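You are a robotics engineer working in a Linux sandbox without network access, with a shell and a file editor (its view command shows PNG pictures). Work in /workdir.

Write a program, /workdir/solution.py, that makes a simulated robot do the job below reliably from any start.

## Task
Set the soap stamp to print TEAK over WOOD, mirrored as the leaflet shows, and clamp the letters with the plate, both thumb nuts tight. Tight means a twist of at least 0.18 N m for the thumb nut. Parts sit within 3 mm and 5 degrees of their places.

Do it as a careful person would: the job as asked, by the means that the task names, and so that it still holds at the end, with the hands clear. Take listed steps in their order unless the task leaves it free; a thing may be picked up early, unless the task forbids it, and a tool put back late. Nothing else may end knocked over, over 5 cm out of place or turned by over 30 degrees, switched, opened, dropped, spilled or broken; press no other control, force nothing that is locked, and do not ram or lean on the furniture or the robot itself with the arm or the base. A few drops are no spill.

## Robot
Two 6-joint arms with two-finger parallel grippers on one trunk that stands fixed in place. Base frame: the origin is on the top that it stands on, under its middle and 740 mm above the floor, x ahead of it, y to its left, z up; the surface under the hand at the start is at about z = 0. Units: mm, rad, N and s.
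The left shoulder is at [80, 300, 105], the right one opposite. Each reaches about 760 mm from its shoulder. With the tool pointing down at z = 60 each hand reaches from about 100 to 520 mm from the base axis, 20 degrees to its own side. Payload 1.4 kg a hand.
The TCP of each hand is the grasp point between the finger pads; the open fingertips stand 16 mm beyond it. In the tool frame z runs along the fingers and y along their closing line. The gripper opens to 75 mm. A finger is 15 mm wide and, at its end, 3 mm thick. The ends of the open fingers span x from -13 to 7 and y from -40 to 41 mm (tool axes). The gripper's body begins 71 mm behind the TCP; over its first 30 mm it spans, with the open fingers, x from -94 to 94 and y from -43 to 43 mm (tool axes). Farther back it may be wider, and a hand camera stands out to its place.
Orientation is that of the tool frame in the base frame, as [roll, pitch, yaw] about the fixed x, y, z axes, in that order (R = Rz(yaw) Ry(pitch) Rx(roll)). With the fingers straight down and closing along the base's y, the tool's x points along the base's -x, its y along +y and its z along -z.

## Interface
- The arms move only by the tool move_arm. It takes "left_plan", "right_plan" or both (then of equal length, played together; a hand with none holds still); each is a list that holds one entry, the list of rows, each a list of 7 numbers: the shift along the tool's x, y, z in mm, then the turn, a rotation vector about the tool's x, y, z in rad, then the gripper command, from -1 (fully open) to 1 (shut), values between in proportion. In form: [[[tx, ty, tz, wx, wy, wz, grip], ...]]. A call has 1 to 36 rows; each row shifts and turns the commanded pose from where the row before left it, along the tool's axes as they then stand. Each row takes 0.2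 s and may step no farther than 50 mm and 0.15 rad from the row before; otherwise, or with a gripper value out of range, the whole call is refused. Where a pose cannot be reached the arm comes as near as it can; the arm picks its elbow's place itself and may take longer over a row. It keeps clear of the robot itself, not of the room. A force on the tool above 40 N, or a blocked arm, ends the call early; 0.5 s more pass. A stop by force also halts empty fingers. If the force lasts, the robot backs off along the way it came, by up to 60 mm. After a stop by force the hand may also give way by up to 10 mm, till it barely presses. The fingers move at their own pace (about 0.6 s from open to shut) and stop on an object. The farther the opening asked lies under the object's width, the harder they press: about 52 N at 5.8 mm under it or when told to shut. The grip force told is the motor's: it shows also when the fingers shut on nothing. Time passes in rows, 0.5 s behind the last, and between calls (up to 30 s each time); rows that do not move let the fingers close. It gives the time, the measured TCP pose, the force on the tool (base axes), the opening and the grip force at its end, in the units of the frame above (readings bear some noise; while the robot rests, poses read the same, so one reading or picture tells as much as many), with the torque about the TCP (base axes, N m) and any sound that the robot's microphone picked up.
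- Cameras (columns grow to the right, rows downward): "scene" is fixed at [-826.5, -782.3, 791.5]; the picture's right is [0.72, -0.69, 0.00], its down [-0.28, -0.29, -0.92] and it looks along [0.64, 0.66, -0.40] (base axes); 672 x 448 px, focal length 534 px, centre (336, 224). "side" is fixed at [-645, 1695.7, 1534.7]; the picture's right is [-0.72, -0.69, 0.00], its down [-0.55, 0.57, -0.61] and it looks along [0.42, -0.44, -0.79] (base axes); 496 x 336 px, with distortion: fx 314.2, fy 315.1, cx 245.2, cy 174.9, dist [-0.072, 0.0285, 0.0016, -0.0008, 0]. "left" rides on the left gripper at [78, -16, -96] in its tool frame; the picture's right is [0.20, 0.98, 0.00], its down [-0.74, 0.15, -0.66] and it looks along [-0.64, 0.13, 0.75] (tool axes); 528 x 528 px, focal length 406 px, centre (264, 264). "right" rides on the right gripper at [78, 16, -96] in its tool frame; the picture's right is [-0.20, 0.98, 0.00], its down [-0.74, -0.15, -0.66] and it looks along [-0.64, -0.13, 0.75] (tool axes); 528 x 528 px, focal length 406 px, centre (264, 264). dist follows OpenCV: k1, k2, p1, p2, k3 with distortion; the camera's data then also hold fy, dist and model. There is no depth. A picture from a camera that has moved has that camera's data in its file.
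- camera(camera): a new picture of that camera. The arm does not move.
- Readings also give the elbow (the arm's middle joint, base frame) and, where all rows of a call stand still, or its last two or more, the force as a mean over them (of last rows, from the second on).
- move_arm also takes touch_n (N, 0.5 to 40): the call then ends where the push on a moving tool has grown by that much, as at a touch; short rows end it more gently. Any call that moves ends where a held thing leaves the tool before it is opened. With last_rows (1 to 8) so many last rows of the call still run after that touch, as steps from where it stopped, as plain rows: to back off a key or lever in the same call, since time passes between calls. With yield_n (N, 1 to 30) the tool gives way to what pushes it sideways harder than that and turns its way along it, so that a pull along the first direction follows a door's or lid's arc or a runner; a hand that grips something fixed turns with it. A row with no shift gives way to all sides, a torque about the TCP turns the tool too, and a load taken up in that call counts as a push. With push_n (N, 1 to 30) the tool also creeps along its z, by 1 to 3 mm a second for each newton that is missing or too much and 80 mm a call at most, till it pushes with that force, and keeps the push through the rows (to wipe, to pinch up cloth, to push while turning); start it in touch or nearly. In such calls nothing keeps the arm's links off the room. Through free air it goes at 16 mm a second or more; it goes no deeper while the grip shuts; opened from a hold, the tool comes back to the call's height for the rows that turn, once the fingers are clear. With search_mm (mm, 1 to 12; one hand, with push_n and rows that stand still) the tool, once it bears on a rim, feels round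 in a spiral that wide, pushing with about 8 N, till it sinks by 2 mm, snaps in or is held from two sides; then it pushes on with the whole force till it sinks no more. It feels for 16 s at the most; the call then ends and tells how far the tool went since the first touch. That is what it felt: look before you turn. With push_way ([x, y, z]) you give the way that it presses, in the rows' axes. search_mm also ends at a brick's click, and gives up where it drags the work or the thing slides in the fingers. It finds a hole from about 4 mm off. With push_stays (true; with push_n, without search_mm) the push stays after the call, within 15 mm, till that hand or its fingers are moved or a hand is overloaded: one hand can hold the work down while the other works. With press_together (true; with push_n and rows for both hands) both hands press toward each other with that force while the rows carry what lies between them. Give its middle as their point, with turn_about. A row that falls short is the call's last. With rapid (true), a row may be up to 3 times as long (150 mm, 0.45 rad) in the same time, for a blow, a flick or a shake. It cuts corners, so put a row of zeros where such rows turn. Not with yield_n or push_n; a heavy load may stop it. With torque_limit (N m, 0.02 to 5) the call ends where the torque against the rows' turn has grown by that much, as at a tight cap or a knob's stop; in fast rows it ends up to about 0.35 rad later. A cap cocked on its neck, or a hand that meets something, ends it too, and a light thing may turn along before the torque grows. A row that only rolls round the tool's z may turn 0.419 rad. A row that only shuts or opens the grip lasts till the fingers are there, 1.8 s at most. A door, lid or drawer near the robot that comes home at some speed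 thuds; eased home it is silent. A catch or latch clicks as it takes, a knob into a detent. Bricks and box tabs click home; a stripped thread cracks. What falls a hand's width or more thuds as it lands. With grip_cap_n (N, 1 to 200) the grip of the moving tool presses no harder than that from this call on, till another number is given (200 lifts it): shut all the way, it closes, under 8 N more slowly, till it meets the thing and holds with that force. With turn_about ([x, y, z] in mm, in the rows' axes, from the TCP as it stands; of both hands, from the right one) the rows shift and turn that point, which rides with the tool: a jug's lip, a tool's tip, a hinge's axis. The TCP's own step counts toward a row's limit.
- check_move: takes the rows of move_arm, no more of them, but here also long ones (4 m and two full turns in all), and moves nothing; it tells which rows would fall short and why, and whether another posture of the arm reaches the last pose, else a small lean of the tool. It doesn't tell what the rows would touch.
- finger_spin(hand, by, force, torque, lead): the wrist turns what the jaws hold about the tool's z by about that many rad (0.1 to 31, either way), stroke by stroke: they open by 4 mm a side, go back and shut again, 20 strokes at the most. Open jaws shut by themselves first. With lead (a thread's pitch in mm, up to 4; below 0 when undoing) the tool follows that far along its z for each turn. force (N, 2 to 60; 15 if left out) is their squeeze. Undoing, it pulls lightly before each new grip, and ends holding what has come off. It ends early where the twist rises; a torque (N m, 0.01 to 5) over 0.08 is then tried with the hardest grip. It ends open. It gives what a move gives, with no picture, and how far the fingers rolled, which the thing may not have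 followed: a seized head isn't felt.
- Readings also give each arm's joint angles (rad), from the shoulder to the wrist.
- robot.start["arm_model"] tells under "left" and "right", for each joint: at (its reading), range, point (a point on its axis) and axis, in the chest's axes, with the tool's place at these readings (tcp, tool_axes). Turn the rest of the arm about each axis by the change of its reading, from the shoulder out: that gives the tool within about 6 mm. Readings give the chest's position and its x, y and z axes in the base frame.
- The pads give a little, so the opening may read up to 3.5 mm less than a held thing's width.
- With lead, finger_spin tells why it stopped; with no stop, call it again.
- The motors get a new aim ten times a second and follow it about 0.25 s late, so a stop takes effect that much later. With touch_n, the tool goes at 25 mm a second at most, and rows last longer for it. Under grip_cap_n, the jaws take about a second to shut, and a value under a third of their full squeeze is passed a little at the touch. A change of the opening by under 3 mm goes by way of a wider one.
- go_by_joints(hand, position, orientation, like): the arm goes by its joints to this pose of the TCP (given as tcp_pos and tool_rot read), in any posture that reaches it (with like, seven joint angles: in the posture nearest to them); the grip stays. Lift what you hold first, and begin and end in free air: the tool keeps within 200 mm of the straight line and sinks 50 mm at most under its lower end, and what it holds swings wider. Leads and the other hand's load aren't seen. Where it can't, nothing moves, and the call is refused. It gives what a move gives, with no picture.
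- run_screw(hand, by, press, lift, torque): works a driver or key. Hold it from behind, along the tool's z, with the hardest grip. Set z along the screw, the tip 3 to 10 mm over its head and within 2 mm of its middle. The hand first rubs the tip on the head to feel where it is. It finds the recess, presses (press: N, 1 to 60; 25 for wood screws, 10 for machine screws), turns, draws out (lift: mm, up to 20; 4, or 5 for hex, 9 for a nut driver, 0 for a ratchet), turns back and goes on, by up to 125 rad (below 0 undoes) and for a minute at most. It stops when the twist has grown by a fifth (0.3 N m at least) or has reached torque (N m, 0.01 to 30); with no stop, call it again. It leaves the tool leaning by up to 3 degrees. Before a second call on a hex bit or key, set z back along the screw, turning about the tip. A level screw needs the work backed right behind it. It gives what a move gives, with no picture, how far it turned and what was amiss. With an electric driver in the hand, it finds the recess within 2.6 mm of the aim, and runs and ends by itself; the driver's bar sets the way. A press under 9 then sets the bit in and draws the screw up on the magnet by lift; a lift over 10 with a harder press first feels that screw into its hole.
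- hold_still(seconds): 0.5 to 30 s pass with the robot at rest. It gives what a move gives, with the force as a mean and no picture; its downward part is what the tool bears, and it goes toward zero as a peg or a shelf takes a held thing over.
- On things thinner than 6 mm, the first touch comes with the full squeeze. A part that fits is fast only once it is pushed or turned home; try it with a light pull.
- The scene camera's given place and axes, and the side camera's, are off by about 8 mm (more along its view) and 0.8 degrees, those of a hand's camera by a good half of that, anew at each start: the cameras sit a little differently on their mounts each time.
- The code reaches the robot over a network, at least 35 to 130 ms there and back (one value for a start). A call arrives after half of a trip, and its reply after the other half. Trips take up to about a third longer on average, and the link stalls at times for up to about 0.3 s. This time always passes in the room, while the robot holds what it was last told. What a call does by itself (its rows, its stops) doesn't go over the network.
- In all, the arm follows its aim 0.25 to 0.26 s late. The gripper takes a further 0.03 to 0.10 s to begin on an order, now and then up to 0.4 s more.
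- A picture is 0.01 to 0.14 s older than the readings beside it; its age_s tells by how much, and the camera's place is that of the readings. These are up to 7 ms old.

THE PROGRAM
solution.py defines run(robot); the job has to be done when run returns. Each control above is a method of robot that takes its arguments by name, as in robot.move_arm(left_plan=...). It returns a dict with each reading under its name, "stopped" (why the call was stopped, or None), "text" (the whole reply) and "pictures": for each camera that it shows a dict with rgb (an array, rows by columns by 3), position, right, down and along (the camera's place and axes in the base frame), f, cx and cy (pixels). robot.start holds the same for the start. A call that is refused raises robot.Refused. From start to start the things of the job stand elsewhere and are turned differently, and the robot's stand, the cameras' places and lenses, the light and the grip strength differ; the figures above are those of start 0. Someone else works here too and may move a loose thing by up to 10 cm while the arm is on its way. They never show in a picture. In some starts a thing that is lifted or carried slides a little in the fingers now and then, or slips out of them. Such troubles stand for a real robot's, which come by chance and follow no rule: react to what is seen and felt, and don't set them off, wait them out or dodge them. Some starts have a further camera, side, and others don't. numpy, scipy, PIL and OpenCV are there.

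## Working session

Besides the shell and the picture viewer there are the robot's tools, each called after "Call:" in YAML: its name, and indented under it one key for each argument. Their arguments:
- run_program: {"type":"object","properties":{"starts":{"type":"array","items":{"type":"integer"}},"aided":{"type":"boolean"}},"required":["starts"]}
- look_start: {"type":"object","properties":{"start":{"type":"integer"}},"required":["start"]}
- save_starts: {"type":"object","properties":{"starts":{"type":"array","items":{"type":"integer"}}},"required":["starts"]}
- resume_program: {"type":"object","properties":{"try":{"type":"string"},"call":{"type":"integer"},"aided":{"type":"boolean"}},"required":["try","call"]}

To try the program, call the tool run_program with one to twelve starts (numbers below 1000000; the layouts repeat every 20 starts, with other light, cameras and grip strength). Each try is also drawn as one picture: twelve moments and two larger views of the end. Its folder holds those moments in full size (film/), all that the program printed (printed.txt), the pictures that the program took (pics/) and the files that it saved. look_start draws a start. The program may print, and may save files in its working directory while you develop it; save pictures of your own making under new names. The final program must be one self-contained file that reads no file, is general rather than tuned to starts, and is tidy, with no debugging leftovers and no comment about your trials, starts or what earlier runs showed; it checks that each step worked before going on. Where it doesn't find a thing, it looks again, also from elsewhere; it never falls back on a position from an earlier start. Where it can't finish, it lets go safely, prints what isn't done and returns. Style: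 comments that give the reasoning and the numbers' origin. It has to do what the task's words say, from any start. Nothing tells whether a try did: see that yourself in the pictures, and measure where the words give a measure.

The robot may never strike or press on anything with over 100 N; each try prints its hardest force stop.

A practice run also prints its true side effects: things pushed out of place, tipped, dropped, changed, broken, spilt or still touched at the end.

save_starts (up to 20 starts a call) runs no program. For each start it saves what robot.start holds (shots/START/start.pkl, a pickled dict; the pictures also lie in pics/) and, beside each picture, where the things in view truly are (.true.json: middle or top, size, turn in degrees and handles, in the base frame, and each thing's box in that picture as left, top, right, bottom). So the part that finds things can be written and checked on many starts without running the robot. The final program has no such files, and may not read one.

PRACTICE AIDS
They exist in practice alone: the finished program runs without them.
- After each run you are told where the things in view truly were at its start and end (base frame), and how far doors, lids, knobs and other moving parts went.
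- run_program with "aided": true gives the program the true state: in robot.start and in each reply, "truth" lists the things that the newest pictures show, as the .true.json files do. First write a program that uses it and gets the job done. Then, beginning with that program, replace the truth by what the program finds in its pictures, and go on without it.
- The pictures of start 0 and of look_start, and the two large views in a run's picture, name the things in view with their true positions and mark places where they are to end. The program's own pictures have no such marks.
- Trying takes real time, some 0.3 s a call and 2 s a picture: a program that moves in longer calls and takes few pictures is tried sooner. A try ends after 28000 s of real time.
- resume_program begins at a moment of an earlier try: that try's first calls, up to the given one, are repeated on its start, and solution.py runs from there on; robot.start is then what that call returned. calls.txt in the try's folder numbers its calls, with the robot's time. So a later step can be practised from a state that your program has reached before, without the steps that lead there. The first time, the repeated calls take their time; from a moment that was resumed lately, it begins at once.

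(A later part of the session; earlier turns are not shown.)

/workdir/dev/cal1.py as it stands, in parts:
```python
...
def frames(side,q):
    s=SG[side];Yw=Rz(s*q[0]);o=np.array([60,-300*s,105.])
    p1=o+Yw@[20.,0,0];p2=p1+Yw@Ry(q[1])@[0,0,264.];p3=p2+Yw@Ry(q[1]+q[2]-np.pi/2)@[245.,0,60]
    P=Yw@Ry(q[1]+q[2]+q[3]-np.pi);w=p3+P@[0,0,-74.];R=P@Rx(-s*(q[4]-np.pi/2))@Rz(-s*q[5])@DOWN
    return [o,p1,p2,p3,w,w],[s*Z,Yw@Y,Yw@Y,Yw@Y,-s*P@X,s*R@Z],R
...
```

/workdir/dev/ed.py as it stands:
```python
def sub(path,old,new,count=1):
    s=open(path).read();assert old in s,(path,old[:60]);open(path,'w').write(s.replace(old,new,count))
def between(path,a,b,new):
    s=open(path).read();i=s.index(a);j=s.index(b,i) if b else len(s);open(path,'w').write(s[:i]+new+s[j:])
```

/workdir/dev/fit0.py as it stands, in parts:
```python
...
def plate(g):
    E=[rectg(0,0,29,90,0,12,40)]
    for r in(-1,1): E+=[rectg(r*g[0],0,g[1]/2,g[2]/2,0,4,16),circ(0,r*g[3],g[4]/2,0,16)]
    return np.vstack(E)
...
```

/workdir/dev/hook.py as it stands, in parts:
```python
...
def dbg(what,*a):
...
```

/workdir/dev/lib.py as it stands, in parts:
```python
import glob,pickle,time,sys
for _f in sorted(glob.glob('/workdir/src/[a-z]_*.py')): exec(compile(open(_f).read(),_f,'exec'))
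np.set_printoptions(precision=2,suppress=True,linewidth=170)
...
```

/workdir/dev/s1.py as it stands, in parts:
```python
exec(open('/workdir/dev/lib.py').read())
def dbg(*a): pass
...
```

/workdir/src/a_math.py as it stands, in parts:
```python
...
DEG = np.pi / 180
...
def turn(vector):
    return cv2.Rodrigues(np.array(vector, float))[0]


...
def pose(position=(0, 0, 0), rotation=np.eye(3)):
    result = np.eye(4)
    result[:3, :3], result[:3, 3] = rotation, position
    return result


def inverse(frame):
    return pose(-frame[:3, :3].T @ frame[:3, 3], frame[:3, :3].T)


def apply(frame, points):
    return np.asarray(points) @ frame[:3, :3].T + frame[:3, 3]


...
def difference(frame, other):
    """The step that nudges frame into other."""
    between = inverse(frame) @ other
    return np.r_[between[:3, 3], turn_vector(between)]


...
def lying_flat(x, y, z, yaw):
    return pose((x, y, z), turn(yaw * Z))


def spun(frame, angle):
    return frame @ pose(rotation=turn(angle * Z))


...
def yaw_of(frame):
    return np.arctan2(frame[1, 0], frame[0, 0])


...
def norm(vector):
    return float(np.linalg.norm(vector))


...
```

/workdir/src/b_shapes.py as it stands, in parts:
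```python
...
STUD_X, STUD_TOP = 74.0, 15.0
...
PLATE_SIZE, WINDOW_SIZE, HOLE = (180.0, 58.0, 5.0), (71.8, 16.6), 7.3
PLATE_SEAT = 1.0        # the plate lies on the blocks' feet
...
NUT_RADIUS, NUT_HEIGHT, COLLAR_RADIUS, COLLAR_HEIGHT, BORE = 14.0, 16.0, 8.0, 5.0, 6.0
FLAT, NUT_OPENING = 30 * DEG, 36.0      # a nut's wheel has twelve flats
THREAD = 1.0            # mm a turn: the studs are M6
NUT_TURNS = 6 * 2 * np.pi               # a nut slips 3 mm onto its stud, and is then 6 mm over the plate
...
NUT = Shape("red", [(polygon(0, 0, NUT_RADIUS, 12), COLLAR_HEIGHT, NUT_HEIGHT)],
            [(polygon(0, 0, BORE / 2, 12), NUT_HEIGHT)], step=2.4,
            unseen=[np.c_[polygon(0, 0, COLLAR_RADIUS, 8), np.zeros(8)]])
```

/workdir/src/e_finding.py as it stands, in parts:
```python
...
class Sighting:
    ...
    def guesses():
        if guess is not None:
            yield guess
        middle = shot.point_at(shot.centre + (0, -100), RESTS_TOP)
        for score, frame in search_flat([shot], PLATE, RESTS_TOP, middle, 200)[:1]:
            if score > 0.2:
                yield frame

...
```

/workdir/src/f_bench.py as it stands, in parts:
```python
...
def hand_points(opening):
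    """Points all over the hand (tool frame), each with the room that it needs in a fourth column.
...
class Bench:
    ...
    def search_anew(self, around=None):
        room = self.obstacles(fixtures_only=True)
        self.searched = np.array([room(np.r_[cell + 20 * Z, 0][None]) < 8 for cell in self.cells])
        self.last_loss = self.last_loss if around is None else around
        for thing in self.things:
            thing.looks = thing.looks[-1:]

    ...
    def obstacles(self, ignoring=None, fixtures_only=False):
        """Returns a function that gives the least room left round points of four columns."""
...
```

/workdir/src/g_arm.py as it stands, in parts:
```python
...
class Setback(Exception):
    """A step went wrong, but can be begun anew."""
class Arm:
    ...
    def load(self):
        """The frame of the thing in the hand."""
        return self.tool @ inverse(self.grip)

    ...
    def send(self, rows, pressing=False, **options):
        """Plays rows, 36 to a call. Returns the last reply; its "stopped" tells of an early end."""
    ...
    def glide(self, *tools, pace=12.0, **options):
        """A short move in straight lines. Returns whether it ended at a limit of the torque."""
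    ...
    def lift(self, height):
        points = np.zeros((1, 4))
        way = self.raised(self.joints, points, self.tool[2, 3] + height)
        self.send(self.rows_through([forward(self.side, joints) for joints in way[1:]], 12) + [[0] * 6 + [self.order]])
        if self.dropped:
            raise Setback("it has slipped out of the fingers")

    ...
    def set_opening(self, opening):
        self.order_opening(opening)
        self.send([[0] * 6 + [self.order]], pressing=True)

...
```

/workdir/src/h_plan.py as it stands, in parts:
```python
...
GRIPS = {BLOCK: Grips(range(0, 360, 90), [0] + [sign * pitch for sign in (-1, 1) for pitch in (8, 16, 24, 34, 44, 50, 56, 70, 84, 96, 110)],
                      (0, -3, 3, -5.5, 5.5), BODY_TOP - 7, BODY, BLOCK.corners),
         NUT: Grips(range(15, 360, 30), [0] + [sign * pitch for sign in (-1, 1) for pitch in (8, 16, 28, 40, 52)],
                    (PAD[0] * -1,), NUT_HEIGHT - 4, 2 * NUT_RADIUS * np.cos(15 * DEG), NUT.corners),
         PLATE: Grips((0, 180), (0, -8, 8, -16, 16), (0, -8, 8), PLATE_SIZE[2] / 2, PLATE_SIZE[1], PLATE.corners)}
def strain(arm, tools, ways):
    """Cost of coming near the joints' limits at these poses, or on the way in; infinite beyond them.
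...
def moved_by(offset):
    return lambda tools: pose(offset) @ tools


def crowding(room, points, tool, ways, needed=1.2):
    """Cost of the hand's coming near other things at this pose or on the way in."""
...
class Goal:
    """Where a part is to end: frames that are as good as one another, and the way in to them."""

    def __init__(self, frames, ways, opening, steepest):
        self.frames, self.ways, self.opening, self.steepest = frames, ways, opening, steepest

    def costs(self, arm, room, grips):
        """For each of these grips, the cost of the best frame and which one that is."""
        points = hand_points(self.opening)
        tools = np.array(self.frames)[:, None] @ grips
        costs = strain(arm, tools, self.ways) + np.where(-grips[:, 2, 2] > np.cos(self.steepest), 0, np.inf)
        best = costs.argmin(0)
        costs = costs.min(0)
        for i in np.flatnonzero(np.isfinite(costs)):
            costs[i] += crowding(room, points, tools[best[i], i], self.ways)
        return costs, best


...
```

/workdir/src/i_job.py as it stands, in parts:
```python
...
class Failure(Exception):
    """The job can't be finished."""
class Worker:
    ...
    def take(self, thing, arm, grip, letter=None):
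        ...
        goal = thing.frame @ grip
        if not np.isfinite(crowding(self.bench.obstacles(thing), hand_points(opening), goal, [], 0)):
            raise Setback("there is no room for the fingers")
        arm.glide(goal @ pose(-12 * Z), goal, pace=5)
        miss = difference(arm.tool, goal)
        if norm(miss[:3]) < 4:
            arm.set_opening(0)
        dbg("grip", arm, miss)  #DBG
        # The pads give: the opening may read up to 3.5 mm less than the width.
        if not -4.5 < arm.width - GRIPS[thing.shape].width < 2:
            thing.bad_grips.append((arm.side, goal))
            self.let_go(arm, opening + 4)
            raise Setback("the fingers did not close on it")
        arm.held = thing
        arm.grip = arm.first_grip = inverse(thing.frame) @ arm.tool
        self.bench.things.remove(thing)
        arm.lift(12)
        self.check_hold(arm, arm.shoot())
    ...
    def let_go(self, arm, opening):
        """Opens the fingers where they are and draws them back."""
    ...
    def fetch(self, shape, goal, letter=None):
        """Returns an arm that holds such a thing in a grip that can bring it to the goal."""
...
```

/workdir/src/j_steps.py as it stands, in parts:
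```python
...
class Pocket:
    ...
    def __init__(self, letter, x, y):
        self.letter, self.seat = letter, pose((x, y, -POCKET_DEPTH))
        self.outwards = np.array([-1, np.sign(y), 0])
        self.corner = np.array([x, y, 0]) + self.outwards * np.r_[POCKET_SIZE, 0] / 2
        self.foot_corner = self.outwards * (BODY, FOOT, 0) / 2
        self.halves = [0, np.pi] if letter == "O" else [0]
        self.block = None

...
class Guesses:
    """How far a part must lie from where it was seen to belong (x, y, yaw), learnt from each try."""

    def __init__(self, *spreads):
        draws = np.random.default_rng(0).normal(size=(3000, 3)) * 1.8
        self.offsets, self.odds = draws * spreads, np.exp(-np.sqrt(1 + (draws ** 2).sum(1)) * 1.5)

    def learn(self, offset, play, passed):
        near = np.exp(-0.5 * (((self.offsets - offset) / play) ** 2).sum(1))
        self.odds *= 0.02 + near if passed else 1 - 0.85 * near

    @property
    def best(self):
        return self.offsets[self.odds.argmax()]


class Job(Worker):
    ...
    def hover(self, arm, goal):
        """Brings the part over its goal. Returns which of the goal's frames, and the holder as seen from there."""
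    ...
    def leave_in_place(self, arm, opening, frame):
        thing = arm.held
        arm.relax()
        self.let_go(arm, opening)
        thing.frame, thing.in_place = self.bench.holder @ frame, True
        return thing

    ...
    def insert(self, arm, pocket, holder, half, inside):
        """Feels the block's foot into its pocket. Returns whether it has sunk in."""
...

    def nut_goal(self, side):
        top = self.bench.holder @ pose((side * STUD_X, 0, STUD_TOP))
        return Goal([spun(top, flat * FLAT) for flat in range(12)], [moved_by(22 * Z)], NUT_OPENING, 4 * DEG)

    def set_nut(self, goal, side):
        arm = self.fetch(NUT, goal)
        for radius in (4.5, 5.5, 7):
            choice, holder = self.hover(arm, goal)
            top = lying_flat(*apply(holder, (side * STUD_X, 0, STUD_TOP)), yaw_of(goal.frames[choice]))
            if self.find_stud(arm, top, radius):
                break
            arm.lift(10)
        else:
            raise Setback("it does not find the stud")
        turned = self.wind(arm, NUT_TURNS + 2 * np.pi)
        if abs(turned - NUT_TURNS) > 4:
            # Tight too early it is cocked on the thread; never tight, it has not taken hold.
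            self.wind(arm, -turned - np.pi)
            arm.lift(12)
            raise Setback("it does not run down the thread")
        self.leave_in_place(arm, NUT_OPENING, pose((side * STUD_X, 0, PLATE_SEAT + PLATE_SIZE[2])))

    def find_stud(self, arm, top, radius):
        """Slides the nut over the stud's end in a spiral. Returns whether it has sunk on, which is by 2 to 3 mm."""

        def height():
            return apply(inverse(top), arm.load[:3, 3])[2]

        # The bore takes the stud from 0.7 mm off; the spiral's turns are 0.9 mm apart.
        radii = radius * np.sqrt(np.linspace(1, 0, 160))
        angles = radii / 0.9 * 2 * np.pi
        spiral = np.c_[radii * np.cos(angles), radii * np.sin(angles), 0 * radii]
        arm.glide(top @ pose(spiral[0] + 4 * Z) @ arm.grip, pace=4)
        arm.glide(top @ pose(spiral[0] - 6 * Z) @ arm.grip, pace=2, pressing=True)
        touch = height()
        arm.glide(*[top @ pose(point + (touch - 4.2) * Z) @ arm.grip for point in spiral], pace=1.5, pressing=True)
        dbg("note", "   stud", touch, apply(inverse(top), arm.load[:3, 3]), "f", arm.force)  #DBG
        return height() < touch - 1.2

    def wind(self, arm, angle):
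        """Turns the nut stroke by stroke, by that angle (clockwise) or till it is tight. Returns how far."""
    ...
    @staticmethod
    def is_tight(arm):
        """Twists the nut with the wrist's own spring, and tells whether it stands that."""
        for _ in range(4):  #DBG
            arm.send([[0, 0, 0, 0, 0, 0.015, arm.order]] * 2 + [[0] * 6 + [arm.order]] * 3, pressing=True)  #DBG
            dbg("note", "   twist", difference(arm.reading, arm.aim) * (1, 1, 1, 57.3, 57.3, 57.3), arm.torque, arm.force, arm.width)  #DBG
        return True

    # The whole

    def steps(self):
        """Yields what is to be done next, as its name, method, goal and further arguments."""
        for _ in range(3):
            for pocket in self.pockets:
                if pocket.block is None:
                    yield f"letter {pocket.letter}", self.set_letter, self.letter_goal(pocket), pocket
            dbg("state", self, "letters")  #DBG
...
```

Call:
resume_program:
  try: "013_start5"
  call: 462
  aided: false

```text
start 5: the program ran to its end; ended at 1098 s after 95 calls; force stops 0; side effects: none; picture: runs/016_start5/film.png
truly, at the start (base frame, mm): letter t block middle [252.0, -217.0, 26.0], turned 147.0 degrees; letter e block middle [199.0, 218.0, 26.0], turned -5.0 degrees; letter a block middle [460.0, -260.0, 26.0], turned 25.0 degrees; letter k block middle [448.0, 45.0, 26.0], turned -60.0 degrees; letter w block middle [311.0, 286.0, 26.0], turned 45.0 degrees; letter o block middle [369.0, -251.0, 26.0], turned 122.0 degrees; letter o block middle [175.0, 51.0, 26.0], turned -61.0 degrees; letter d block middle [319.0, -356.0, 26.0], turned 161.0 degrees; keeper plate middle [232.0, -30.0, 22.0], turned -90.0 degrees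; thumb nut middle [172.0, -96.0, 17.0], turned 96.0 degrees; thumb nut middle [422.0, -21.0, 17.0], turned 123.0 degrees; letter n block middle [402.0, -305.0, 26.0], turned -90.0 degrees; letter i block middle [337.0, 245.0, 26.0], turned 90.0 degrees; letter l block middle [402.0, 190.0, 26.0], turned -90.0 degrees; type holder middle [347.0, -30.0, 24.0], turned -90.0 degrees; stamp board middle [317.0, -30.0, 10.0], turned -90.0 degrees
truly, at the end (base frame, mm): letter t block middle [364.0, -57.0, 34.0], turned -90.0 degrees; letter e block middle [365.0, -39.0, 34.0], turned -90.0 degrees; letter a block middle [365.0, -21.0, 34.0], turned -90.0 degrees; letter k block middle [364.0, -3.0, 34.0], turned -90.0 degrees; letter w block middle [330.0, -57.0, 34.0], turned -89.0 degrees; letter o block middle [330.0, -22.0, 34.0], turned 90.0 degrees; letter o block middle [330.0, -39.0, 34.0], turned -90.0 degrees; letter d block middle [330.0, -3.0, 34.0], turned -90.0 degrees; keeper plate middle [347.0, -30.0, 28.0], turned -90.0 degrees; thumb nut middle [172.0, -96.0, 17.0], turned 96.0 degrees; thumb nut middle [341.0, -97.0, 42.0], turned 73.0 degrees; letter n block middle [402.0, -305.0, 26.0], turned -90.0 degrees; letter i block middle [337.0, 245.0, 26.0], turned 90.0 degrees; letter l block middle [402.0, 190.0, 26.0], turned -90.0 degrees; stamp board middle [317.0, -30.0, 10.0], turned -90.0 degrees; type holder middle [347.0, -30.0, 24.0], turned -90.0 degrees
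```

```bash
cd /workdir && cut -c1-330 runs/016_start5/log.txt
```

```text
[c0 p0 t790] PLAN red None 0.00 w3.7 [412. -24.  18.] yaw -5 tilt 0 | true nut d=[-0.5  0.7  0.6] yaw 123.0 tilt 0
[c0 p0 t790]      right direct grip [ 0.  0. 23.] z [ 0.  0. -1.] joints [34. 43. 65. 69. 91. 81.] cpu 1
[c2 p1 t795]   take None 0.00 w4.2 [-0.13  0.12  0.04] [-0.08 -0.35  6.45] | true nut d=[-0.7  0.8  0.6] yaw 123.0 tilt 0
[c4 p2 t797]   take None 0.00 w5.2 [ 1.31 -1.14 -0.85] [ 0.18 -0.73  6.41] | true nut d=[ 0.6 -0.6 -0.3] yaw 123.0 tilt 0
[c6 p2 t800]   grip w 26.1 miss [ 0.68 -0.78  0.58] [-0.14  0.01  0.06] f [2.1 0.5 2.1]
[c8 p3 t801]   fit hold 0.69 45 [ 0.82 -0.43  0.4 ] [0.33 0.31 0.34]
[c10 p4 t804]   fit hold 0.69 45 [ 0.07 -0.33 -0.55] [0.06 0.21 0.35]
[c10 p4 t804]   fit holder 0.98 44 [ 1.08  1.54 -0.63] [0.06 0.07 0.1 ]
[c12 p4 t808] touch -0.98 [ 1.2 -0.8  9.7]
[c15 p4 t828] move_arm stop: None | the right tool went since the first touch: [-0.4, -0.7, -1.2]
[c15 p4 t828]   LAG right [-1.26 -0.53 -7.05] [-1.02  2.78  1.07] [ 3.4 -0.2  9.1]
[c15 p4 t828] A (0, 0) [-1.08  0.54 -5.3 ] IN [ 3.4 -0.2  9.1] 18s
[c17 p4 t831]   LAG right [-1.61 -6.7  -3.06] [ 0.19 -1.86 -0.81] [-0.5 -0.6 -0.4]
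[c20 p4 t842] B 1.0 (0, 0) [-0.37 -4.61 -1.49] [1.3 1.3 4.9] [-0.2  -5.27 -2.34] IN [0.8 0.2 9.4] 13s
[c25 p4 t855] B 2.2 (0, 0) [-2.83 -1.39 -2.27] [-1.1 -1.9  4.8] [-3.47 -1.27 -2.48] IN [ 1.4 -1.2  9.1] 12s
[c28 p4 t875] move_arm stop: None | the right tool went since the first touch: [-3.7, 3.0, -1.0]
[c28 p4 t875]   LAG right [-6.17  5.73 -4.26] [-2.17 -1.96  0.37] [ 0.8 -4.4  5.4]
[c28 p4 t875] A (2, 0) [-4.91  1.15 -2.99] IN [ 0.8 -4.4  5.4] 17s
[c29 p4 t876]   LAG right [-6.23  2.18 -2.29] [ 1.71  1.11 -0.2 ] [-1.4  0.3 -0.9]
[c30 p4 t878]   LAG right [-5.76  2.14 -0.44] [ 1.18  0.88 -0.28] [-2.2 -0.2 -0.2]
[c33 p4 t889] B 1.0 (2, 0) [-3.36  0.8  -1.77] [ 0.6 -0.4  0.9] [-5.42  1.66 -2.25] IN [ 1.5 -1.8  9.2] 12s
[c38 p4 t902] B 2.2 (2, 0) [-2.4   1.35 -2.18] [1.7 0.5 5.4] [-3.68  1.77 -2.62] IN [ 2.1 -1.2  9.5] 12s
[c41 p4 t922] move_arm stop: None | the right tool went since the first touch: [2.8, -1.9, -3.1]
[c41 p4 t922]   LAG right [ 3.39 -4.32 -7.91] [ 0.88  1.54 -0.68] [-2.3  3.6  6.4]
[c41 p4 t922] A (-2, 0) [ 1.63 -1.57 -5.48] IN [-2.3  3.6  6.4] 17s
[c43 p4 t925]   LAG right [ 3.45 -7.44 -2.98] [-0.46 -1.94  0.26] [1.6 1.2 0.1]
[c46 p4 t936] B 1.0 (-2, 0) [ 0.82 -2.72 -2.23] [0.3 0.6 3.4] [ 1.93 -3.33 -2.59] IN [-0.7  0.3  7.1] 12s
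[c51 p4 t949] B 2.2 (-2, 0) [-1.5   0.07 -2.2 ] [ 0.  -0.5  1.1] [-1.13 -0.21 -2.68] IN [0.9 1.1 6.3] 12s
[c54 p4 t969] move_arm stop: None | the right tool went since the first touch: [0.0, -1.7, -3.3]
[c54 p4 t969]   LAG right [ 0.23 -4.14 -9.42] [ 0.28  2.59 -0.11] [1.8 2.8 8.1]
[c54 p4 t969] A (0, 2) [ 1.79 -0.9  -6.92] IN [1.8 2.8 8.1] 18s
[c56 p4 t971]   LAG right [ 1.32 -7.98 -3.6 ] [ 0.1  -2.15 -0.03] [ 0.1 -1.  -1.3]
[c59 p4 t982] B 1.0 (0, 2) [ 2.05 -2.09 -3.01] [-2.  -0.5  1.8] [ 3.39 -3.06 -3.57] IN [1.4 1.6 6.1] 12s
[c64 p4 t996] B 2.2 (0, 2) [ 0.63 -0.35 -4.71] [-1.  -0.1 -0.9] [ 1.82 -1.38 -5.5 ] IN [2.1 0.9 0.3] 12s
[c67 p4 t1016] move_arm stop: None | the right tool went since the first touch: [1.5, 1.4, -3.4]
[c67 p4 t1016]   LAG right [ 1.37 -0.42 -8.99] [ 0.79  1.38 -0.14] [2.1 0.6 8.5]
[c67 p4 t1016] A (0, -2) [ 1.19 -1.75 -7.41] IN [2.1 0.6 8.5] 18s
[c72 p4 t1029] B 1.0 (0, -2) [ 0.25 -4.09 -3.22] [2.  0.5 0.3] [ 0.43 -4.55 -4.08] IN [1.8 1.5 7.1] 12s
[c77 p4 t1042] B 2.2 (0, -2) [ 0.64 -2.53 -2.77] [ 1.2  0.5 -0.5] [ 1.19 -3.57 -3.74] IN [-2.  -1.4  0.9] 12s
[c80 p4 t1062] move_arm stop: None | the right tool went since the first touch: [-2.9, 2.6, 0.0]
[c80 p4 t1062]   LAG right [-4.91  4.29 -6.08] [-2.26 -2.1   0.56] [ 0.  -3.8  6.4]
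[c80 p4 t1062] A (2.5, 2.5) [-2.26  2.99 -4.26] IN [ 0.  -3.8  6.4] 18s
[c81 p4 t1063]   LAG right [-7.33  2.38 -2.89] [ 1.99  1.41 -0.35] [-1.6 -0.7 -0.1]
[c82 p4 t1064]   LAG right [-5.92  2.57 -1.48] [ 1.29  1.28 -0.38] [0.5 1.3 0.3]
[c85 p4 t1076] B 1.0 (2.5, 2.5) [-2.26  2.05 -2.89] [-1.   0.4  0.4] [-4.48  2.48 -4.27] IN [ 2.  -0.9  7.7] 12s
[c90 p4 t1089] B 2.2 (2.5, 2.5) [ 0.43  2.87 -3.32] [-0.7 -0.7 -0.3] [-0.65  3.26 -3.86] IN [3.2 0.  5.8] 12s
[c95 p4 t1098] END real 604 cpu 2
```

```bash
cd /workdir && python3 - <<'EOF'
import cv2,numpy as np
a=[cv2.imread(f'runs/{r}') for r in ('016_start5/o004_holder.jpg','014_start5/o004_holder.jpg','014_start5/o022_holder.jpg')]
a=[np.clip(255*(i/255.)**0.7,0,255).astype('u1') for i in a]
cv2.imwrite('pics/m.png',np.hstack([cv2.resize(i[100:900,150:950],(640,640),interpolation=cv2.INTER_AREA) for i in a]))
EOF
```

```text
(no output)
```

View /workdir/pics/m.png

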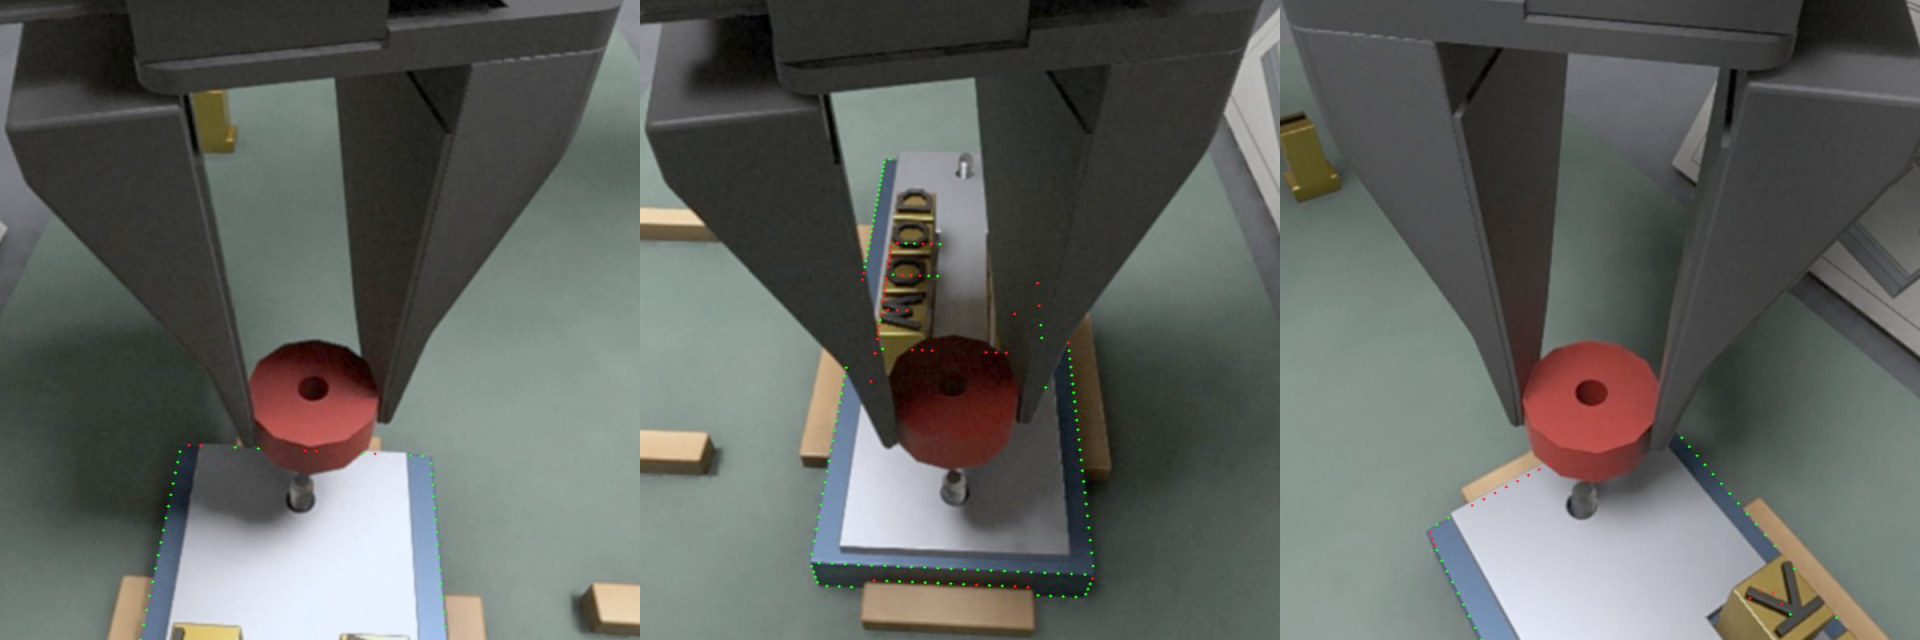

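```bash
cd /workdir && python3 - <<'EOF'
import sys;sys.path.insert(0,'/workdir/dev')
from ed import *
S='/workdir/src/'
between(S+'j_steps.py','    def nut_goal(self','    # The whole','''    def nut_goal(self, side):
        top = self.bench.holder @ pose((side * STUD_X, 0, STUD_TOP))
        # Only from beyond the holder's end does the camera see that end past the plate.
        return Goal([spun(top, flat * FLAT) for flat in range(12)], [moved_by(22 * Z)], NUT_OPENING, 4 * DEG,
                    camera_side=side * self.bench.holder[:3, 0])

    def set_nut(self, goal, side):
        arm = self.fetch(NUT, goal)
        for spread in (0.6, 0.9, 1.3):
            choice, holder = self.hover(arm, goal)
            top = lying_flat(*apply(holder, (side * STUD_X, 0, STUD_TOP)), yaw_of(goal.frames[choice]))
            if self.find_stud(arm, top, Guesses(spread, spread, 0)):
                break
            arm.lift(10)
        else:
            raise Setback("it does not find the stud")
        turned = self.wind(arm, NUT_TURNS * 1.5)
        # Tight over 2.5 mm too early, it is cocked on the thread; never tight, it has not taken hold.
        if not NUT_TURNS - 5 * np.pi < turned < NUT_TURNS * 1.5:
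            self.wind(arm, -min(turned, NUT_TURNS) - np.pi)
            arm.lift(12)
            raise Setback("it does not run down the thread")
        self.leave_in_place(arm, NUT_OPENING, pose((side * STUD_X, 0, PLATE_SEAT + PLATE_SIZE[2])))

    @staticmethod
    def find_stud(arm, top, guesses):
        """Taps the nut on the stud's end till it sinks on, which is by 2 mm. Dragged, it would turn in the fingers."""

        def tap(offset, depth):
            here = apply(inverse(top), arm.load[:3, 3])
            clear = max(here[2], depth + 6)
            arm.glide(*[top @ pose(point) @ arm.grip for point in ((*here[:2], clear), (*offset, clear))], pace=3)
            arm.glide(top @ pose((*offset, depth)) @ arm.grip, pace=2, pressing=True)
            return apply(inverse(top), arm.load[:3, 3])

        # Well off the middle the collar surely lands on the stud, which tells the height of its end.
        touches = [tap((4.5, 0), -4.5)[2]]
        for _ in range(22):
            at = tap(guesses.best[:2], max(touches[-3:]) - 3.6)
            dbg("note", "   stud", touches[-1], at, "f", arm.force)  #DBG
            if at[2] < np.median(touches[-3:]) - 1.25:
                return True
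            touches.append(at[2])
            guesses.learn(np.r_[at[:2], 0], np.array([0.5, 0.5, 1]), False)
        return False

    def wind(self, arm, angle):
        """Turns the nut stroke by stroke, by that angle (clockwise) or till it is tight. Returns how far."""
        axis, start, sense = arm.load[:3, 3], arm.tool, np.sign(angle)

        def tool(spin, sink=0.0):
            return pose(axis - sink * Z, turn(-sense * spin * Z)) @ pose(-axis) @ start

        def stroke(end, pressed, pace, torque):
            sink = sense * min(turned, NUT_TURNS) * THREAD / (2 * np.pi) + pressed
            spins = np.linspace(at, end, 2 + int(abs(end - at) / 0.1))[1:]
            return arm.glide(*[tool(spin, sink) for spin in spins], pace=pace, pressing=True, torque_limit=torque)

        # A stroke goes as far round as the wrist gets, and ends where the fingers will meet two flats again.
        room, points = self.bench.obstacles(), hand_points(NUT_OPENING)
        first, last = (way * FLAT * len(list(itertools.takewhile(
            lambda there: np.isfinite(strain(arm, there, []) + crowding(room, points, there, [], 0)),
            [tool(way * flats * FLAT) for flats in range(1, 8)]))) for way in (-1, 1))
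        at, turned = 0.0, 0.0
        for _ in range(80):
            if at > last - 0.05:
                arm.set_opening(NUT_OPENING)
                stroke(first, 0, 42, 2)
                arm.set_opening(0)
                at = first
                if not arm.closed_on(NUT_WIDTH):
                    arm.held = None
                    self.let_go(arm, NUT_OPENING)
                    self.bench.search_anew(axis)
                    raise Setback("the nut has fallen off the stud")
            # Till the thread has taken hold, the nut is pressed down. The hand stops a quarter of a
            # second late, so the last turn is made slowly.
            slow = sense > 0 and turned > NUT_TURNS - 0.9
            end = last if slow or sense < 0 else min(last, at + NUT_TURNS - 0.6 - turned)
            stopped = stroke(end, 2 * (sense > 0 and turned < 5), 18 if slow else 42, TIGHT if sense > 0 else 1.5)
            tight = stopped and sense > 0 and self.stands_twist(arm)
            now = min(np.linspace(at, end, 300), key=lambda spin: norm(difference(tool(spin), arm.tool)[3:]))
            at, turned = now, turned + now - at
            dbg("note", "   stroke", turned, stopped, arm.width, arm.torque)  #DBG
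            if tight or turned > abs(angle):
                return turned
        raise Failure("a thumb nut does not turn")

    @staticmethod
    def stands_twist(arm):
        """Whether the nut holds the wrist back by 2 degrees, which takes 0.24 N m. Turning freely it trails by under 1."""
        arm.aim = arm.reading       # after a stop on the torque, that is the command
        arm.send([[0, 0, 0, 0, 0, DEG, arm.order]] * 4 + [[0] * 6 + [arm.order]] * 2, pressing=True)
        dbg("note", "   twist", difference(arm.reading, arm.aim) * (1, 1, 1, 57.3, 57.3, 57.3), arm.torque, arm.force, arm.width)  #DBG
        return difference(arm.reading, arm.aim)[5] > 2 * DEG

''')
sub(S+'b_shapes.py','''FLAT, NUT_OPENING = 30 * DEG, 36.0      # a nut's wheel has twelve flats
''','''FLAT, NUT_WIDTH = 30 * DEG, 27.0        # a nut's wheel has twelve flats
NUT_OPENING = 36.0      # the fingers pass round the wheel, and clear of the letters
TIGHT = 0.35            # N m: twice what is asked, since torques are only reckoned from the motors
''')
sub(S+'h_plan.py','2 * NUT_RADIUS * np.cos(15 * DEG)','NUT_WIDTH')
sub(S+'h_plan.py','''    def __init__(self, frames, ways, opening, steepest):
        self.frames, self.ways, self.opening, self.steepest = frames, ways, opening, steepest
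''','''    def __init__(self, frames, ways, opening, steepest, camera_side=np.zeros(3)):
        self.frames, self.ways, self.opening, self.steepest = frames, ways, opening, steepest
        self.camera_side = camera_side      # where the hand's camera should stand, seen from the part
''')
sub(S+'h_plan.py','''        best = costs.argmin(0)
''','''        costs += 0.7 * (norm(self.camera_side) - tools[..., :3, 0] @ self.camera_side)
        best = costs.argmin(0)
''')
sub(S+'g_arm.py','''    @property
    def slid(self):''','''    def closed_on(self, width):
        """The pads give: the opening may read up to 3.5 mm less than the width."""
        return -4.5 < self.width - width < 2

    @property
    def slid(self):''')
sub(S+'i_job.py','''        # The pads give: the opening may read up to 3.5 mm less than the width.
        if not -4.5 < arm.width - GRIPS[thing.shape].width < 2:''','''        if not arm.closed_on(GRIPS[thing.shape].width):''')
EOF
./build.sh dev
```

```text
built 0.7 s
```

Call:
run_program:
  starts: [20,22,23,24,28,29,30,31]
  aided: true

```text
start 20: the program ran to its end; ended at 660 s after 263 calls; force stops 0; side effects: none; picture: runs/017_start20/film.png
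truly, at the start (base frame, mm): letter t block middle [346.0, -278.0, 26.0], turned 33.0 degrees; letter e block middle [165.0, 0.0, 9.0], turned -94.0 degrees; letter a block middle [421.0, -383.0, 26.0], turned -78.0 degrees; letter k block middle [336.0, -57.0, 26.0], turned -48.0 degrees; letter w block middle [264.0, 120.0, 26.0], turned 81.0 degrees; letter o block middle [235.0, -161.0, 26.0], turned 84.0 degrees; letter o block middle [452.0, 311.0, 26.0], turned 144.0 degrees; letter d block middle [307.0, -222.0, 26.0], turned 122.0 degrees; keeper plate middle [282.0, -30.0, 22.0], turned -90.0 degrees; thumb nut middle [345.0, 149.0, 17.0], turned -12.0 degrees; thumb nut middle [291.0, -264.0, 17.0], turned -5.0 degrees; letter n block middle [452.0, -305.0, 26.0], turned -90.0 degrees; letter i block middle [387.0, 245.0, 26.0], turned 90.0 degrees; letter l block middle [452.0, 190.0, 26.0], turned -90.0 degrees; type holder middle [397.0, -30.0, 24.0], turned -90.0 degrees; stamp board middle [367.0, -30.0, 10.0], turned -90.0 degrees
truly, at the end (base frame, mm): letter t block middle [414.0, -57.0, 34.0], turned -90.0 degrees; letter e block middle [165.0, 0.0, 9.0], turned -94.0 degrees; letter a block middle [421.0, -383.0, 26.0], turned -78.0 degrees; letter k block middle [336.0, -57.0, 26.0], turned -48.0 degrees; letter w block middle [264.0, 120.0, 26.0], turned 81.0 degrees; letter o block middle [235.0, -161.0, 26.0], turned 84.0 degrees; letter o block middle [452.0, 311.0, 26.0], turned 145.0 degrees; letter d block middle [307.0, -222.0, 26.0], turned 123.0 degrees; keeper plate middle [282.0, -30.0, 22.0], turned -90.0 degrees; thumb nut middle [345.0, 149.0, 17.0], turned -12.0 degrees; thumb nut middle [291.0, -264.0, 17.0], turned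 -5.0 degrees; letter n block middle [452.0, -305.0, 26.0], turned -90.0 degrees; letter l block middle [452.0, 190.0, 26.0], turned -90.0 degrees; slat middle [147.0, -815.0, 9.0], turned -92.0 degrees; stamp board middle [367.0, -30.0, 10.0], turned -90.0 degrees
truly, parts that move: door lever turns from 0 (shut) to 40 (open) degrees: -0 at the start, -0 to -0 on the way, -0 at the end
Stopped, as no E is to be found. Not done: letter E, letter A, letter K, letter W, letter O, letter O, letter D, plate, thumb nut, thumb nut.

start 22: the program ran to its end; ended at 772 s after 371 calls; force stops 0; side effects: none; picture: runs/017_start22/film.png
truly, at the start (base frame, mm): letter t block middle [461.0, -146.0, 26.0], turned 44.0 degrees; letter e block middle [558.0, 252.0, 8.0], turned -179.0 degrees; letter a block middle [410.0, -375.0, 26.0], turned -125.0 degrees; letter k block middle [498.0, 174.0, 26.0], turned 134.0 degrees; letter w block middle [494.0, 114.0, 26.0], turned 174.0 degrees; letter o block middle [280.0, -339.0, 26.0], turned 86.0 degrees; letter o block middle [202.0, -52.0, 17.0], turned -130.0 degrees; letter d block middle [185.0, -133.0, 17.0], turned 130.0 degrees; keeper plate middle [282.0, -80.0, 22.0], turned -90.0 degrees; thumb nut middle [457.0, 292.0, 17.0], turned 3.0 degrees; thumb nut middle [322.0, -388.0, 17.0], turned 45.0 degrees; letter n block middle [452.0, -355.0, 26.0], turned -90.0 degrees; letter i block middle [387.0, 195.0, 26.0], turned 90.0 degrees; letter l block middle [452.0, 140.0, 26.0], turned -90.0 degrees; type holder middle [397.0, -80.0, 24.0], turned -90.0 degrees; stamp board middle [367.0, -80.0, 10.0], turned -90.0 degrees
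truly, at the end (base frame, mm): letter t block middle [415.0, -108.0, 34.0], turned -90.0 degrees; letter e block middle [415.0, -89.0, 34.0], turned -90.0 degrees; letter a block middle [415.0, -72.0, 34.0], turned -90.0 degrees; letter k block middle [415.0, -54.0, 34.0], turned -89.0 degrees; letter w block middle [381.0, -108.0, 34.0], turned -90.0 degrees; letter o block middle [381.0, -90.0, 34.0], turned 89.0 degrees; letter o block middle [381.0, -71.0, 34.0], turned -90.0 degrees; letter d block middle [381.0, -53.0, 34.0], turned -90.0 degrees; keeper plate middle [397.0, -80.0, 28.0], turned -90.0 degrees; thumb nut middle [457.0, 292.0, 17.0], turned 3.0 degrees; thumb nut middle [322.0, -388.0, 17.0], turned 45.0 degrees; letter n block middle [452.0, -355.0, 26.0], turned -90.0 degrees; letter i block middle [387.0, 195.0, 26.0], turned 90.0 degrees; letter l block middle [452.0, 140.0, 26.0], turned -90.0 degrees; stamp board middle [367.0, -80.0, 10.0], turned -90.0 degrees; type holder middle [398.0, -80.0, 24.0], turned -90.0 degrees
Stopped, as there is no free spot to set a part down. Not done: plate, thumb nut, thumb nut.

start 23: the program ran to its end; ended at 65 s after 42 calls; force stops 0; side effects: none; picture: runs/017_start23/film.png
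truly, at the start (base frame, mm): letter t block middle [347.0, -255.0, 26.0], turned 160.0 degrees; letter e block middle [205.0, 91.0, 17.0], turned -33.0 degrees; letter a block middle [502.0, 5.0, 26.0], turned -171.0 degrees; letter k block middle [343.0, 227.0, 26.0], turned -103.0 degrees; letter w block middle [462.0, 327.0, 26.0], turned -147.0 degrees; letter o block middle [230.0, -214.0, 26.0], turned -59.0 degrees; letter o block middle [181.0, 47.0, 9.0], turned -100.0 degrees; letter d block middle [291.0, -313.0, 26.0], turned -126.0 degrees; keeper plate middle [282.0, -30.0, 22.0], turned -90.0 degrees; thumb nut middle [205.0, -155.0, 10.0], turned 39.0 degrees; thumb nut middle [149.0, -99.0, 8.0], turned -89.0 degrees; letter n block middle [452.0, -305.0, 26.0], turned -90.0 degrees; letter i block middle [387.0, 245.0, 26.0], turned 90.0 degrees; letter l block middle [452.0, 190.0, 26.0], turned -90.0 degrees; type holder middle [397.0, -30.0, 24.0], turned -90.0 degrees; stamp board middle [367.0, -30.0, 10.0], turned -90.0 degrees
truly, at the end (base frame, mm): letter t block middle [347.0, -255.0, 26.0], turned 160.0 degrees; letter e block middle [205.0, 91.0, 17.0], turned -33.0 degrees; letter a block middle [502.0, 5.0, 26.0], turned -171.0 degrees; letter k block middle [343.0, 227.0, 26.0], turned -103.0 degrees; letter o block middle [230.0, -214.0, 26.0], turned -59.0 degrees; letter o block middle [181.0, 47.0, 9.0], turned -100.0 degrees; letter d block middle [291.0, -313.0, 26.0], turned -126.0 degrees; keeper plate middle [282.0, -30.0, 22.0], turned -90.0 degrees; thumb nut middle [205.0, -155.0, 10.0], turned 39.0 degrees; thumb nut middle [149.0, -99.0, 8.0], turned -89.0 degrees; type holder middle [397.0, -30.0, 24.0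], turned -90.0 degrees; stamp board middle [367.0, -30.0, 10.0], turned -90.0 degrees; letter l block middle [452.0, 190.0, 26.0], turned -90.0 degrees; leaflet middle [632.0, -30.0, 133.0], turned -90.0 degrees; letter i block middle [387.0, 245.0, 26.0], turned 90.0 degrees; letter n block middle [452.0, -305.0, 26.0], turned -90.0 degrees
Stopped, as there is no free way. Not done: letter T, letter E, letter A, letter K, letter W, letter O, letter O, letter D, plate, thumb nut, thumb nut.

start 24: the program ran to its end; ended at 961 s after 448 calls; force stops 0; side effects: none; picture: runs/017_start24/film.png
truly, at the start (base frame, mm): letter t block middle [289.0, -167.0, 26.0], turned 76.0 degrees; letter e block middle [225.0, 29.0, 26.0], turned -62.0 degrees; letter a block middle [363.0, -283.0, 26.0], turned -49.0 degrees; letter k block middle [347.0, 290.0, 26.0], turned -56.0 degrees; letter w block middle [477.0, 425.0, 26.0], turned -52.0 degrees; letter o block middle [459.0, 29.0, 26.0], turned -93.0 degrees; letter o block middle [493.0, -13.0, 26.0], turned 37.0 degrees; letter d block middle [413.0, -227.0, 26.0], turned -170.0 degrees; keeper plate middle [282.0, 70.0, 22.0], turned -90.0 degrees; thumb nut middle [294.0, 287.0, 17.0], turned 36.0 degrees; thumb nut middle [470.0, 162.0, 17.0], turned -9.0 degrees; letter i block middle [387.0, 345.0, 26.0], turned 90.0 degrees; letter l block middle [452.0, 290.0, 26.0], turned -90.0 degrees; letter n block middle [452.0, -205.0, 26.0], turned -90.0 degrees; type holder middle [397.0, 70.0, 24.0], turned -90.0 degrees; stamp board middle [367.0, 70.0, 10.0], turned -90.0 degrees
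truly, at the end (base frame, mm): letter t block middle [414.0, 43.0, 34.0], turned -91.0 degrees; letter e block middle [415.0, 61.0, 34.0], turned -90.0 degrees; letter a block middle [414.0, 79.0, 34.0], turned -90.0 degrees; letter k block middle [415.0, 97.0, 34.0], turned -90.0 degrees; letter w block middle [381.0, 43.0, 34.0], turned -90.0 degrees; letter o block middle [381.0, 61.0, 34.0], turned -90.0 degrees; letter o block middle [381.0, 79.0, 34.0], turned 90.0 degrees; letter d block middle [381.0, 97.0, 34.0], turned -91.0 degrees; keeper plate middle [282.0, 70.0, 22.0], turned -90.0 degrees; thumb nut middle [294.0, 287.0, 17.0], turned 36.0 degrees; thumb nut middle [470.0, 162.0, 17.0], turned -9.0 degrees; letter i block middle [387.0, 345.0, 26.0], turned 90.0 degrees; letter l block middle [452.0, 290.0, 26.0], turned -90.0 degrees; slat middle [147.0, -715.0, 9.0], turned -92.0 degrees; letter n block middle [452.0, -205.0, 26.0], turned -90.0 degrees; stamp board middle [367.0, 70.0, 10.0], turned -90.0 degrees
Stopped, as no O is to be found. Not done: plate, thumb nut, thumb nut.

start 28: the program ran to its end; ended at 390 s after 188 calls; force stops 0; side effects: none; picture: runs/017_start28/film.png
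truly, at the start (base frame, mm): letter t block middle [171.0, -108.0, 17.0], turned 163.0 degrees; letter e block middle [485.0, 149.0, 26.0], turned -131.0 degrees; letter a block middle [338.0, -277.0, 26.0], turned 50.0 degrees; letter k block middle [459.0, -34.0, 26.0], turned -125.0 degrees; letter w block middle [654.0, 206.0, 17.0], turned 108.0 degrees; letter o block middle [338.0, -345.0, 26.0], turned 124.0 degrees; letter o block middle [265.0, 100.0, 26.0], turned 167.0 degrees; letter d block middle [356.0, -195.0, 26.0], turned 81.0 degrees; keeper plate middle [282.0, -30.0, 22.0], turned -90.0 degrees; thumb nut middle [435.0, 284.0, 17.0], turned 142.0 degrees; thumb nut middle [206.0, -169.0, 11.0], turned 112.0 degrees; letter n block middle [452.0, -305.0, 26.0], turned -90.0 degrees; letter i block middle [387.0, 245.0, 26.0], turned 90.0 degrees; letter l block middle [452.0, 190.0, 26.0], turned -90.0 degrees; type holder middle [397.0, -30.0, 24.0], turned -90.0 degrees; stamp board middle [367.0, -30.0, 10.0], turned -90.0 degrees
truly, at the end (base frame, mm): letter t block middle [414.0, -57.0, 34.0], turned -89.0 degrees; letter e block middle [414.0, -39.0, 34.0], turned -89.0 degrees; letter a block middle [414.0, -21.0, 34.0], turned -90.0 degrees; letter k block middle [414.0, -3.0, 34.0], turned -90.0 degrees; letter w block middle [654.0, 206.0, 17.0], turned 108.0 degrees; letter o block middle [338.0, -345.0, 26.0], turned 124.0 degrees; letter o block middle [265.0, 100.0, 26.0], turned 167.0 degrees; letter d block middle [356.0, -195.0, 26.0], turned 81.0 degrees; keeper plate middle [282.0, -30.0, 22.0], turned -90.0 degrees; thumb nut middle [435.0, 284.0, 17.0], turned 142.0 degrees; thumb nut middle [206.0, -169.0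, 11.0], turned 112.0 degrees; letter i block middle [387.0, 245.0, 26.0], turned 90.0 degrees; letter n block middle [452.0, -305.0, 26.0], turned -90.0 degrees; letter l block middle [452.0, 190.0, 26.0], turned -90.0 degrees; slat middle [147.0, -815.0, 9.0], turned -92.0 degrees; stamp board middle [367.0, -30.0, 10.0], turned -90.0 degrees
Stopped, as no hand can take it. Not done: letter W, letter O, letter O, letter D, plate, thumb nut, thumb nut.

start 29: the program ran to its end; ended at 504 s after 215 calls; force stops 0; side effects: none; picture: runs/017_start29/film.png
truly, at the start (base frame, mm): letter t block middle [170.0, -246.0, 26.0], turned 60.0 degrees; letter e block middle [101.0, -53.0, 17.0], turned 120.0 degrees; letter a block middle [173.0, -121.0, 26.0], turned 17.0 degrees; letter k block middle [174.0, 148.0, 26.0], turned 103.0 degrees; letter w block middle [298.0, 203.0, 26.0], turned -178.0 degrees; letter o block middle [244.0, -248.0, 26.0], turned -110.0 degrees; letter o block middle [532.0, 221.0, 17.0], turned 154.0 degrees; letter d block middle [418.0, -45.0, 26.0], turned 57.0 degrees; keeper plate middle [232.0, -30.0, 22.0], turned -90.0 degrees; thumb nut middle [407.0, 112.0, 17.0], turned -115.0 degrees; thumb nut middle [256.0, -329.0, 17.0], turned 63.0 degrees; letter n block middle [402.0, -305.0, 26.0], turned -90.0 degrees; letter i block middle [337.0, 245.0, 26.0], turned 90.0 degrees; letter l block middle [402.0, 190.0, 26.0], turned -90.0 degrees; type holder middle [347.0, -30.0, 24.0], turned -90.0 degrees; stamp board middle [317.0, -30.0, 10.0], turned -90.0 degrees
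truly, at the end (base frame, mm): letter t block middle [364.0, -57.0, 34.0], turned -89.0 degrees; letter e block middle [101.0, -53.0, 17.0], turned 120.0 degrees; letter a block middle [173.0, -121.0, 26.0], turned 17.0 degrees; letter k block middle [174.0, 148.0, 26.0], turned 103.0 degrees; letter w block middle [298.0, 203.0, 26.0], turned -178.0 degrees; letter o block middle [244.0, -248.0, 26.0], turned -110.0 degrees; letter o block middle [532.0, 221.0, 17.0], turned 154.0 degrees; letter d block middle [418.0, -45.0, 26.0], turned 57.0 degrees; keeper plate middle [232.0, -30.0, 22.0], turned -90.0 degrees; thumb nut middle [407.0, 112.0, 17.0], turned -115.0 degrees; thumb nut middle [256.0, -329.0, 17.0], turned 63.0 degrees; letter n block middle [402.0, -305.0, 26.0], turned -90.0 degrees; letter i block middle [337.0, 245.0, 26.0], turned 90.0 degrees; letter l block middle [402.0, 190.0, 26.0], turned -90.0 degrees; stamp board middle [317.0, -30.0, 10.0], turned -90.0 degrees; type holder middle [347.0, -30.0, 24.0], turned -90.0 degrees
Stopped, as no E is to be found. Not done: letter E, letter A, letter K, letter W, letter O, letter O, letter D, plate, thumb nut, thumb nut.

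start 30: the program ran to its end; ended at 69 s after 42 calls; force stops 0; side effects: none; picture: runs/017_start30/film.png
truly, at the start (base frame, mm): letter t block middle [364.0, -248.0, 26.0], turned 38.0 degrees; letter e block middle [249.0, -175.0, 17.0], turned 15.0 degrees; letter a block middle [450.0, -266.0, 26.0], turned -59.0 degrees; letter k block middle [190.0, 63.0, 26.0], turned -107.0 degrees; letter w block middle [202.0, 124.0, 26.0], turned -106.0 degrees; letter o block middle [555.0, -310.0, 26.0], turned -96.0 degrees; letter o block middle [405.0, 219.0, 17.0], turned -89.0 degrees; letter d block middle [476.0, 13.0, 26.0], turned 80.0 degrees; keeper plate middle [362.0, -175.0, 22.0], turned -45.0 degrees; thumb nut middle [222.0, -55.0, 17.0], turned 159.0 degrees; thumb nut middle [405.0, -308.0, 17.0], turned -33.0 degrees; stamp board middle [422.0, -115.0, 10.0], turned -45.0 degrees; letter l block middle [327.0, 100.0, 26.0], turned -45.0 degrees; type holder middle [443.0, -94.0, 24.0], turned -45.0 degrees; letter i block middle [242.0, 93.0, 26.0], turned 135.0 degrees; letter n block middle [677.0, -250.0, 26.0], turned -45.0 degrees
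truly, at the end (base frame, mm): letter t block middle [364.0, -248.0, 26.0], turned 38.0 degrees; letter e block middle [249.0, -175.0, 17.0], turned 15.0 degrees; letter a block middle [450.0, -266.0, 26.0], turned -59.0 degrees; letter o block middle [555.0, -310.0, 26.0], turned -96.0 degrees; letter o block middle [405.0, 219.0, 17.0], turned -89.0 degrees; letter d block middle [476.0, 13.0, 26.0], turned 80.0 degrees; keeper plate middle [362.0, -175.0, 22.0], turned -45.0 degrees; thumb nut middle [222.0, -55.0, 17.0], turned 159.0 degrees; thumb nut middle [405.0, -308.0, 17.0], turned -33.0 degrees; type holder middle [443.0, -94.0, 24.0], turned -45.0 degrees; stamp board middle [422.0, -115.0, 10.0], turned -45.0 degrees; leaflet middle [609.0, 72.0, 133.0], turned -45.0 degrees; letter n block middle [677.0, -250.0, 26.0], turned -45.0 degrees
Stopped, as there is no free way. Not done: letter T, letter E, letter A, letter K, letter W, letter O, letter O, letter D, plate, thumb nut, thumb nut.

start 31: the program ran to its end; ended at 1102 s after 499 calls; force stops 0; side effects: none; picture: runs/017_start31/film.png
truly, at the start (base frame, mm): letter t block middle [395.0, -146.0, 26.0], turned 157.0 degrees; letter e block middle [310.0, -50.0, 26.0], turned 63.0 degrees; letter a block middle [369.0, -298.0, 26.0], turned 135.0 degrees; letter k block middle [506.0, 0.0, 26.0], turned -94.0 degrees; letter w block middle [322.0, 314.0, 26.0], turned -139.0 degrees; letter o block middle [436.0, -152.0, 26.0], turned 135.0 degrees; letter o block middle [633.0, 323.0, 17.0], turned -61.0 degrees; letter d block middle [307.0, -145.0, 26.0], turned -99.0 degrees; keeper plate middle [282.0, 70.0, 22.0], turned -90.0 degrees; thumb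 nut middle [457.0, 361.0, 17.0], turned -161.0 degrees; thumb nut middle [319.0, 198.0, 17.0], turned 160.0 degrees; letter i block middle [387.0, 345.0, 26.0], turned 90.0 degrees; letter l block middle [452.0, 290.0, 26.0], turned -90.0 degrees; letter n block middle [452.0, -205.0, 26.0], turned -90.0 degrees; type holder middle [397.0, 70.0, 24.0], turned -90.0 degrees; stamp board middle [367.0, 70.0, 10.0], turned -90.0 degrees
truly, at the end (base frame, mm): letter t block middle [415.0, 43.0, 34.0], turned -90.0 degrees; letter e block middle [415.0, 61.0, 34.0], turned -90.0 degrees; letter a block middle [415.0, 79.0, 34.0], turned -90.0 degrees; letter k block middle [415.0, 97.0, 34.0], turned -90.0 degrees; letter w block middle [381.0, 43.0, 34.0], turned -89.0 degrees; letter o block middle [380.0, 61.0, 34.0], turned -90.0 degrees; letter o block middle [381.0, 79.0, 34.0], turned -91.0 degrees; letter d block middle [381.0, 97.0, 34.0], turned -90.0 degrees; keeper plate middle [282.0, 70.0, 22.0], turned -90.0 degrees; thumb nut middle [457.0, 361.0, 17.0], turned -161.0 degrees; thumb nut middle [319.0, 198.0, 17.0], turned 160.0 degrees; letter i block middle [387.0, 345.0, 26.0], turned 90.0 degrees; letter l block middle [452.0, 290.0, 26.0], turned -90.0 degrees; slat middle [147.0, -715.0, 9.0], turned -92.0 degrees; letter n block middle [452.0, -205.0, 26.0], turned -90.0 degrees; stamp board middle [367.0, 70.0, 10.0], turned -90.0 degrees
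Stopped, as no O is to be found. Not done: plate, thumb nut, thumb nut.
```

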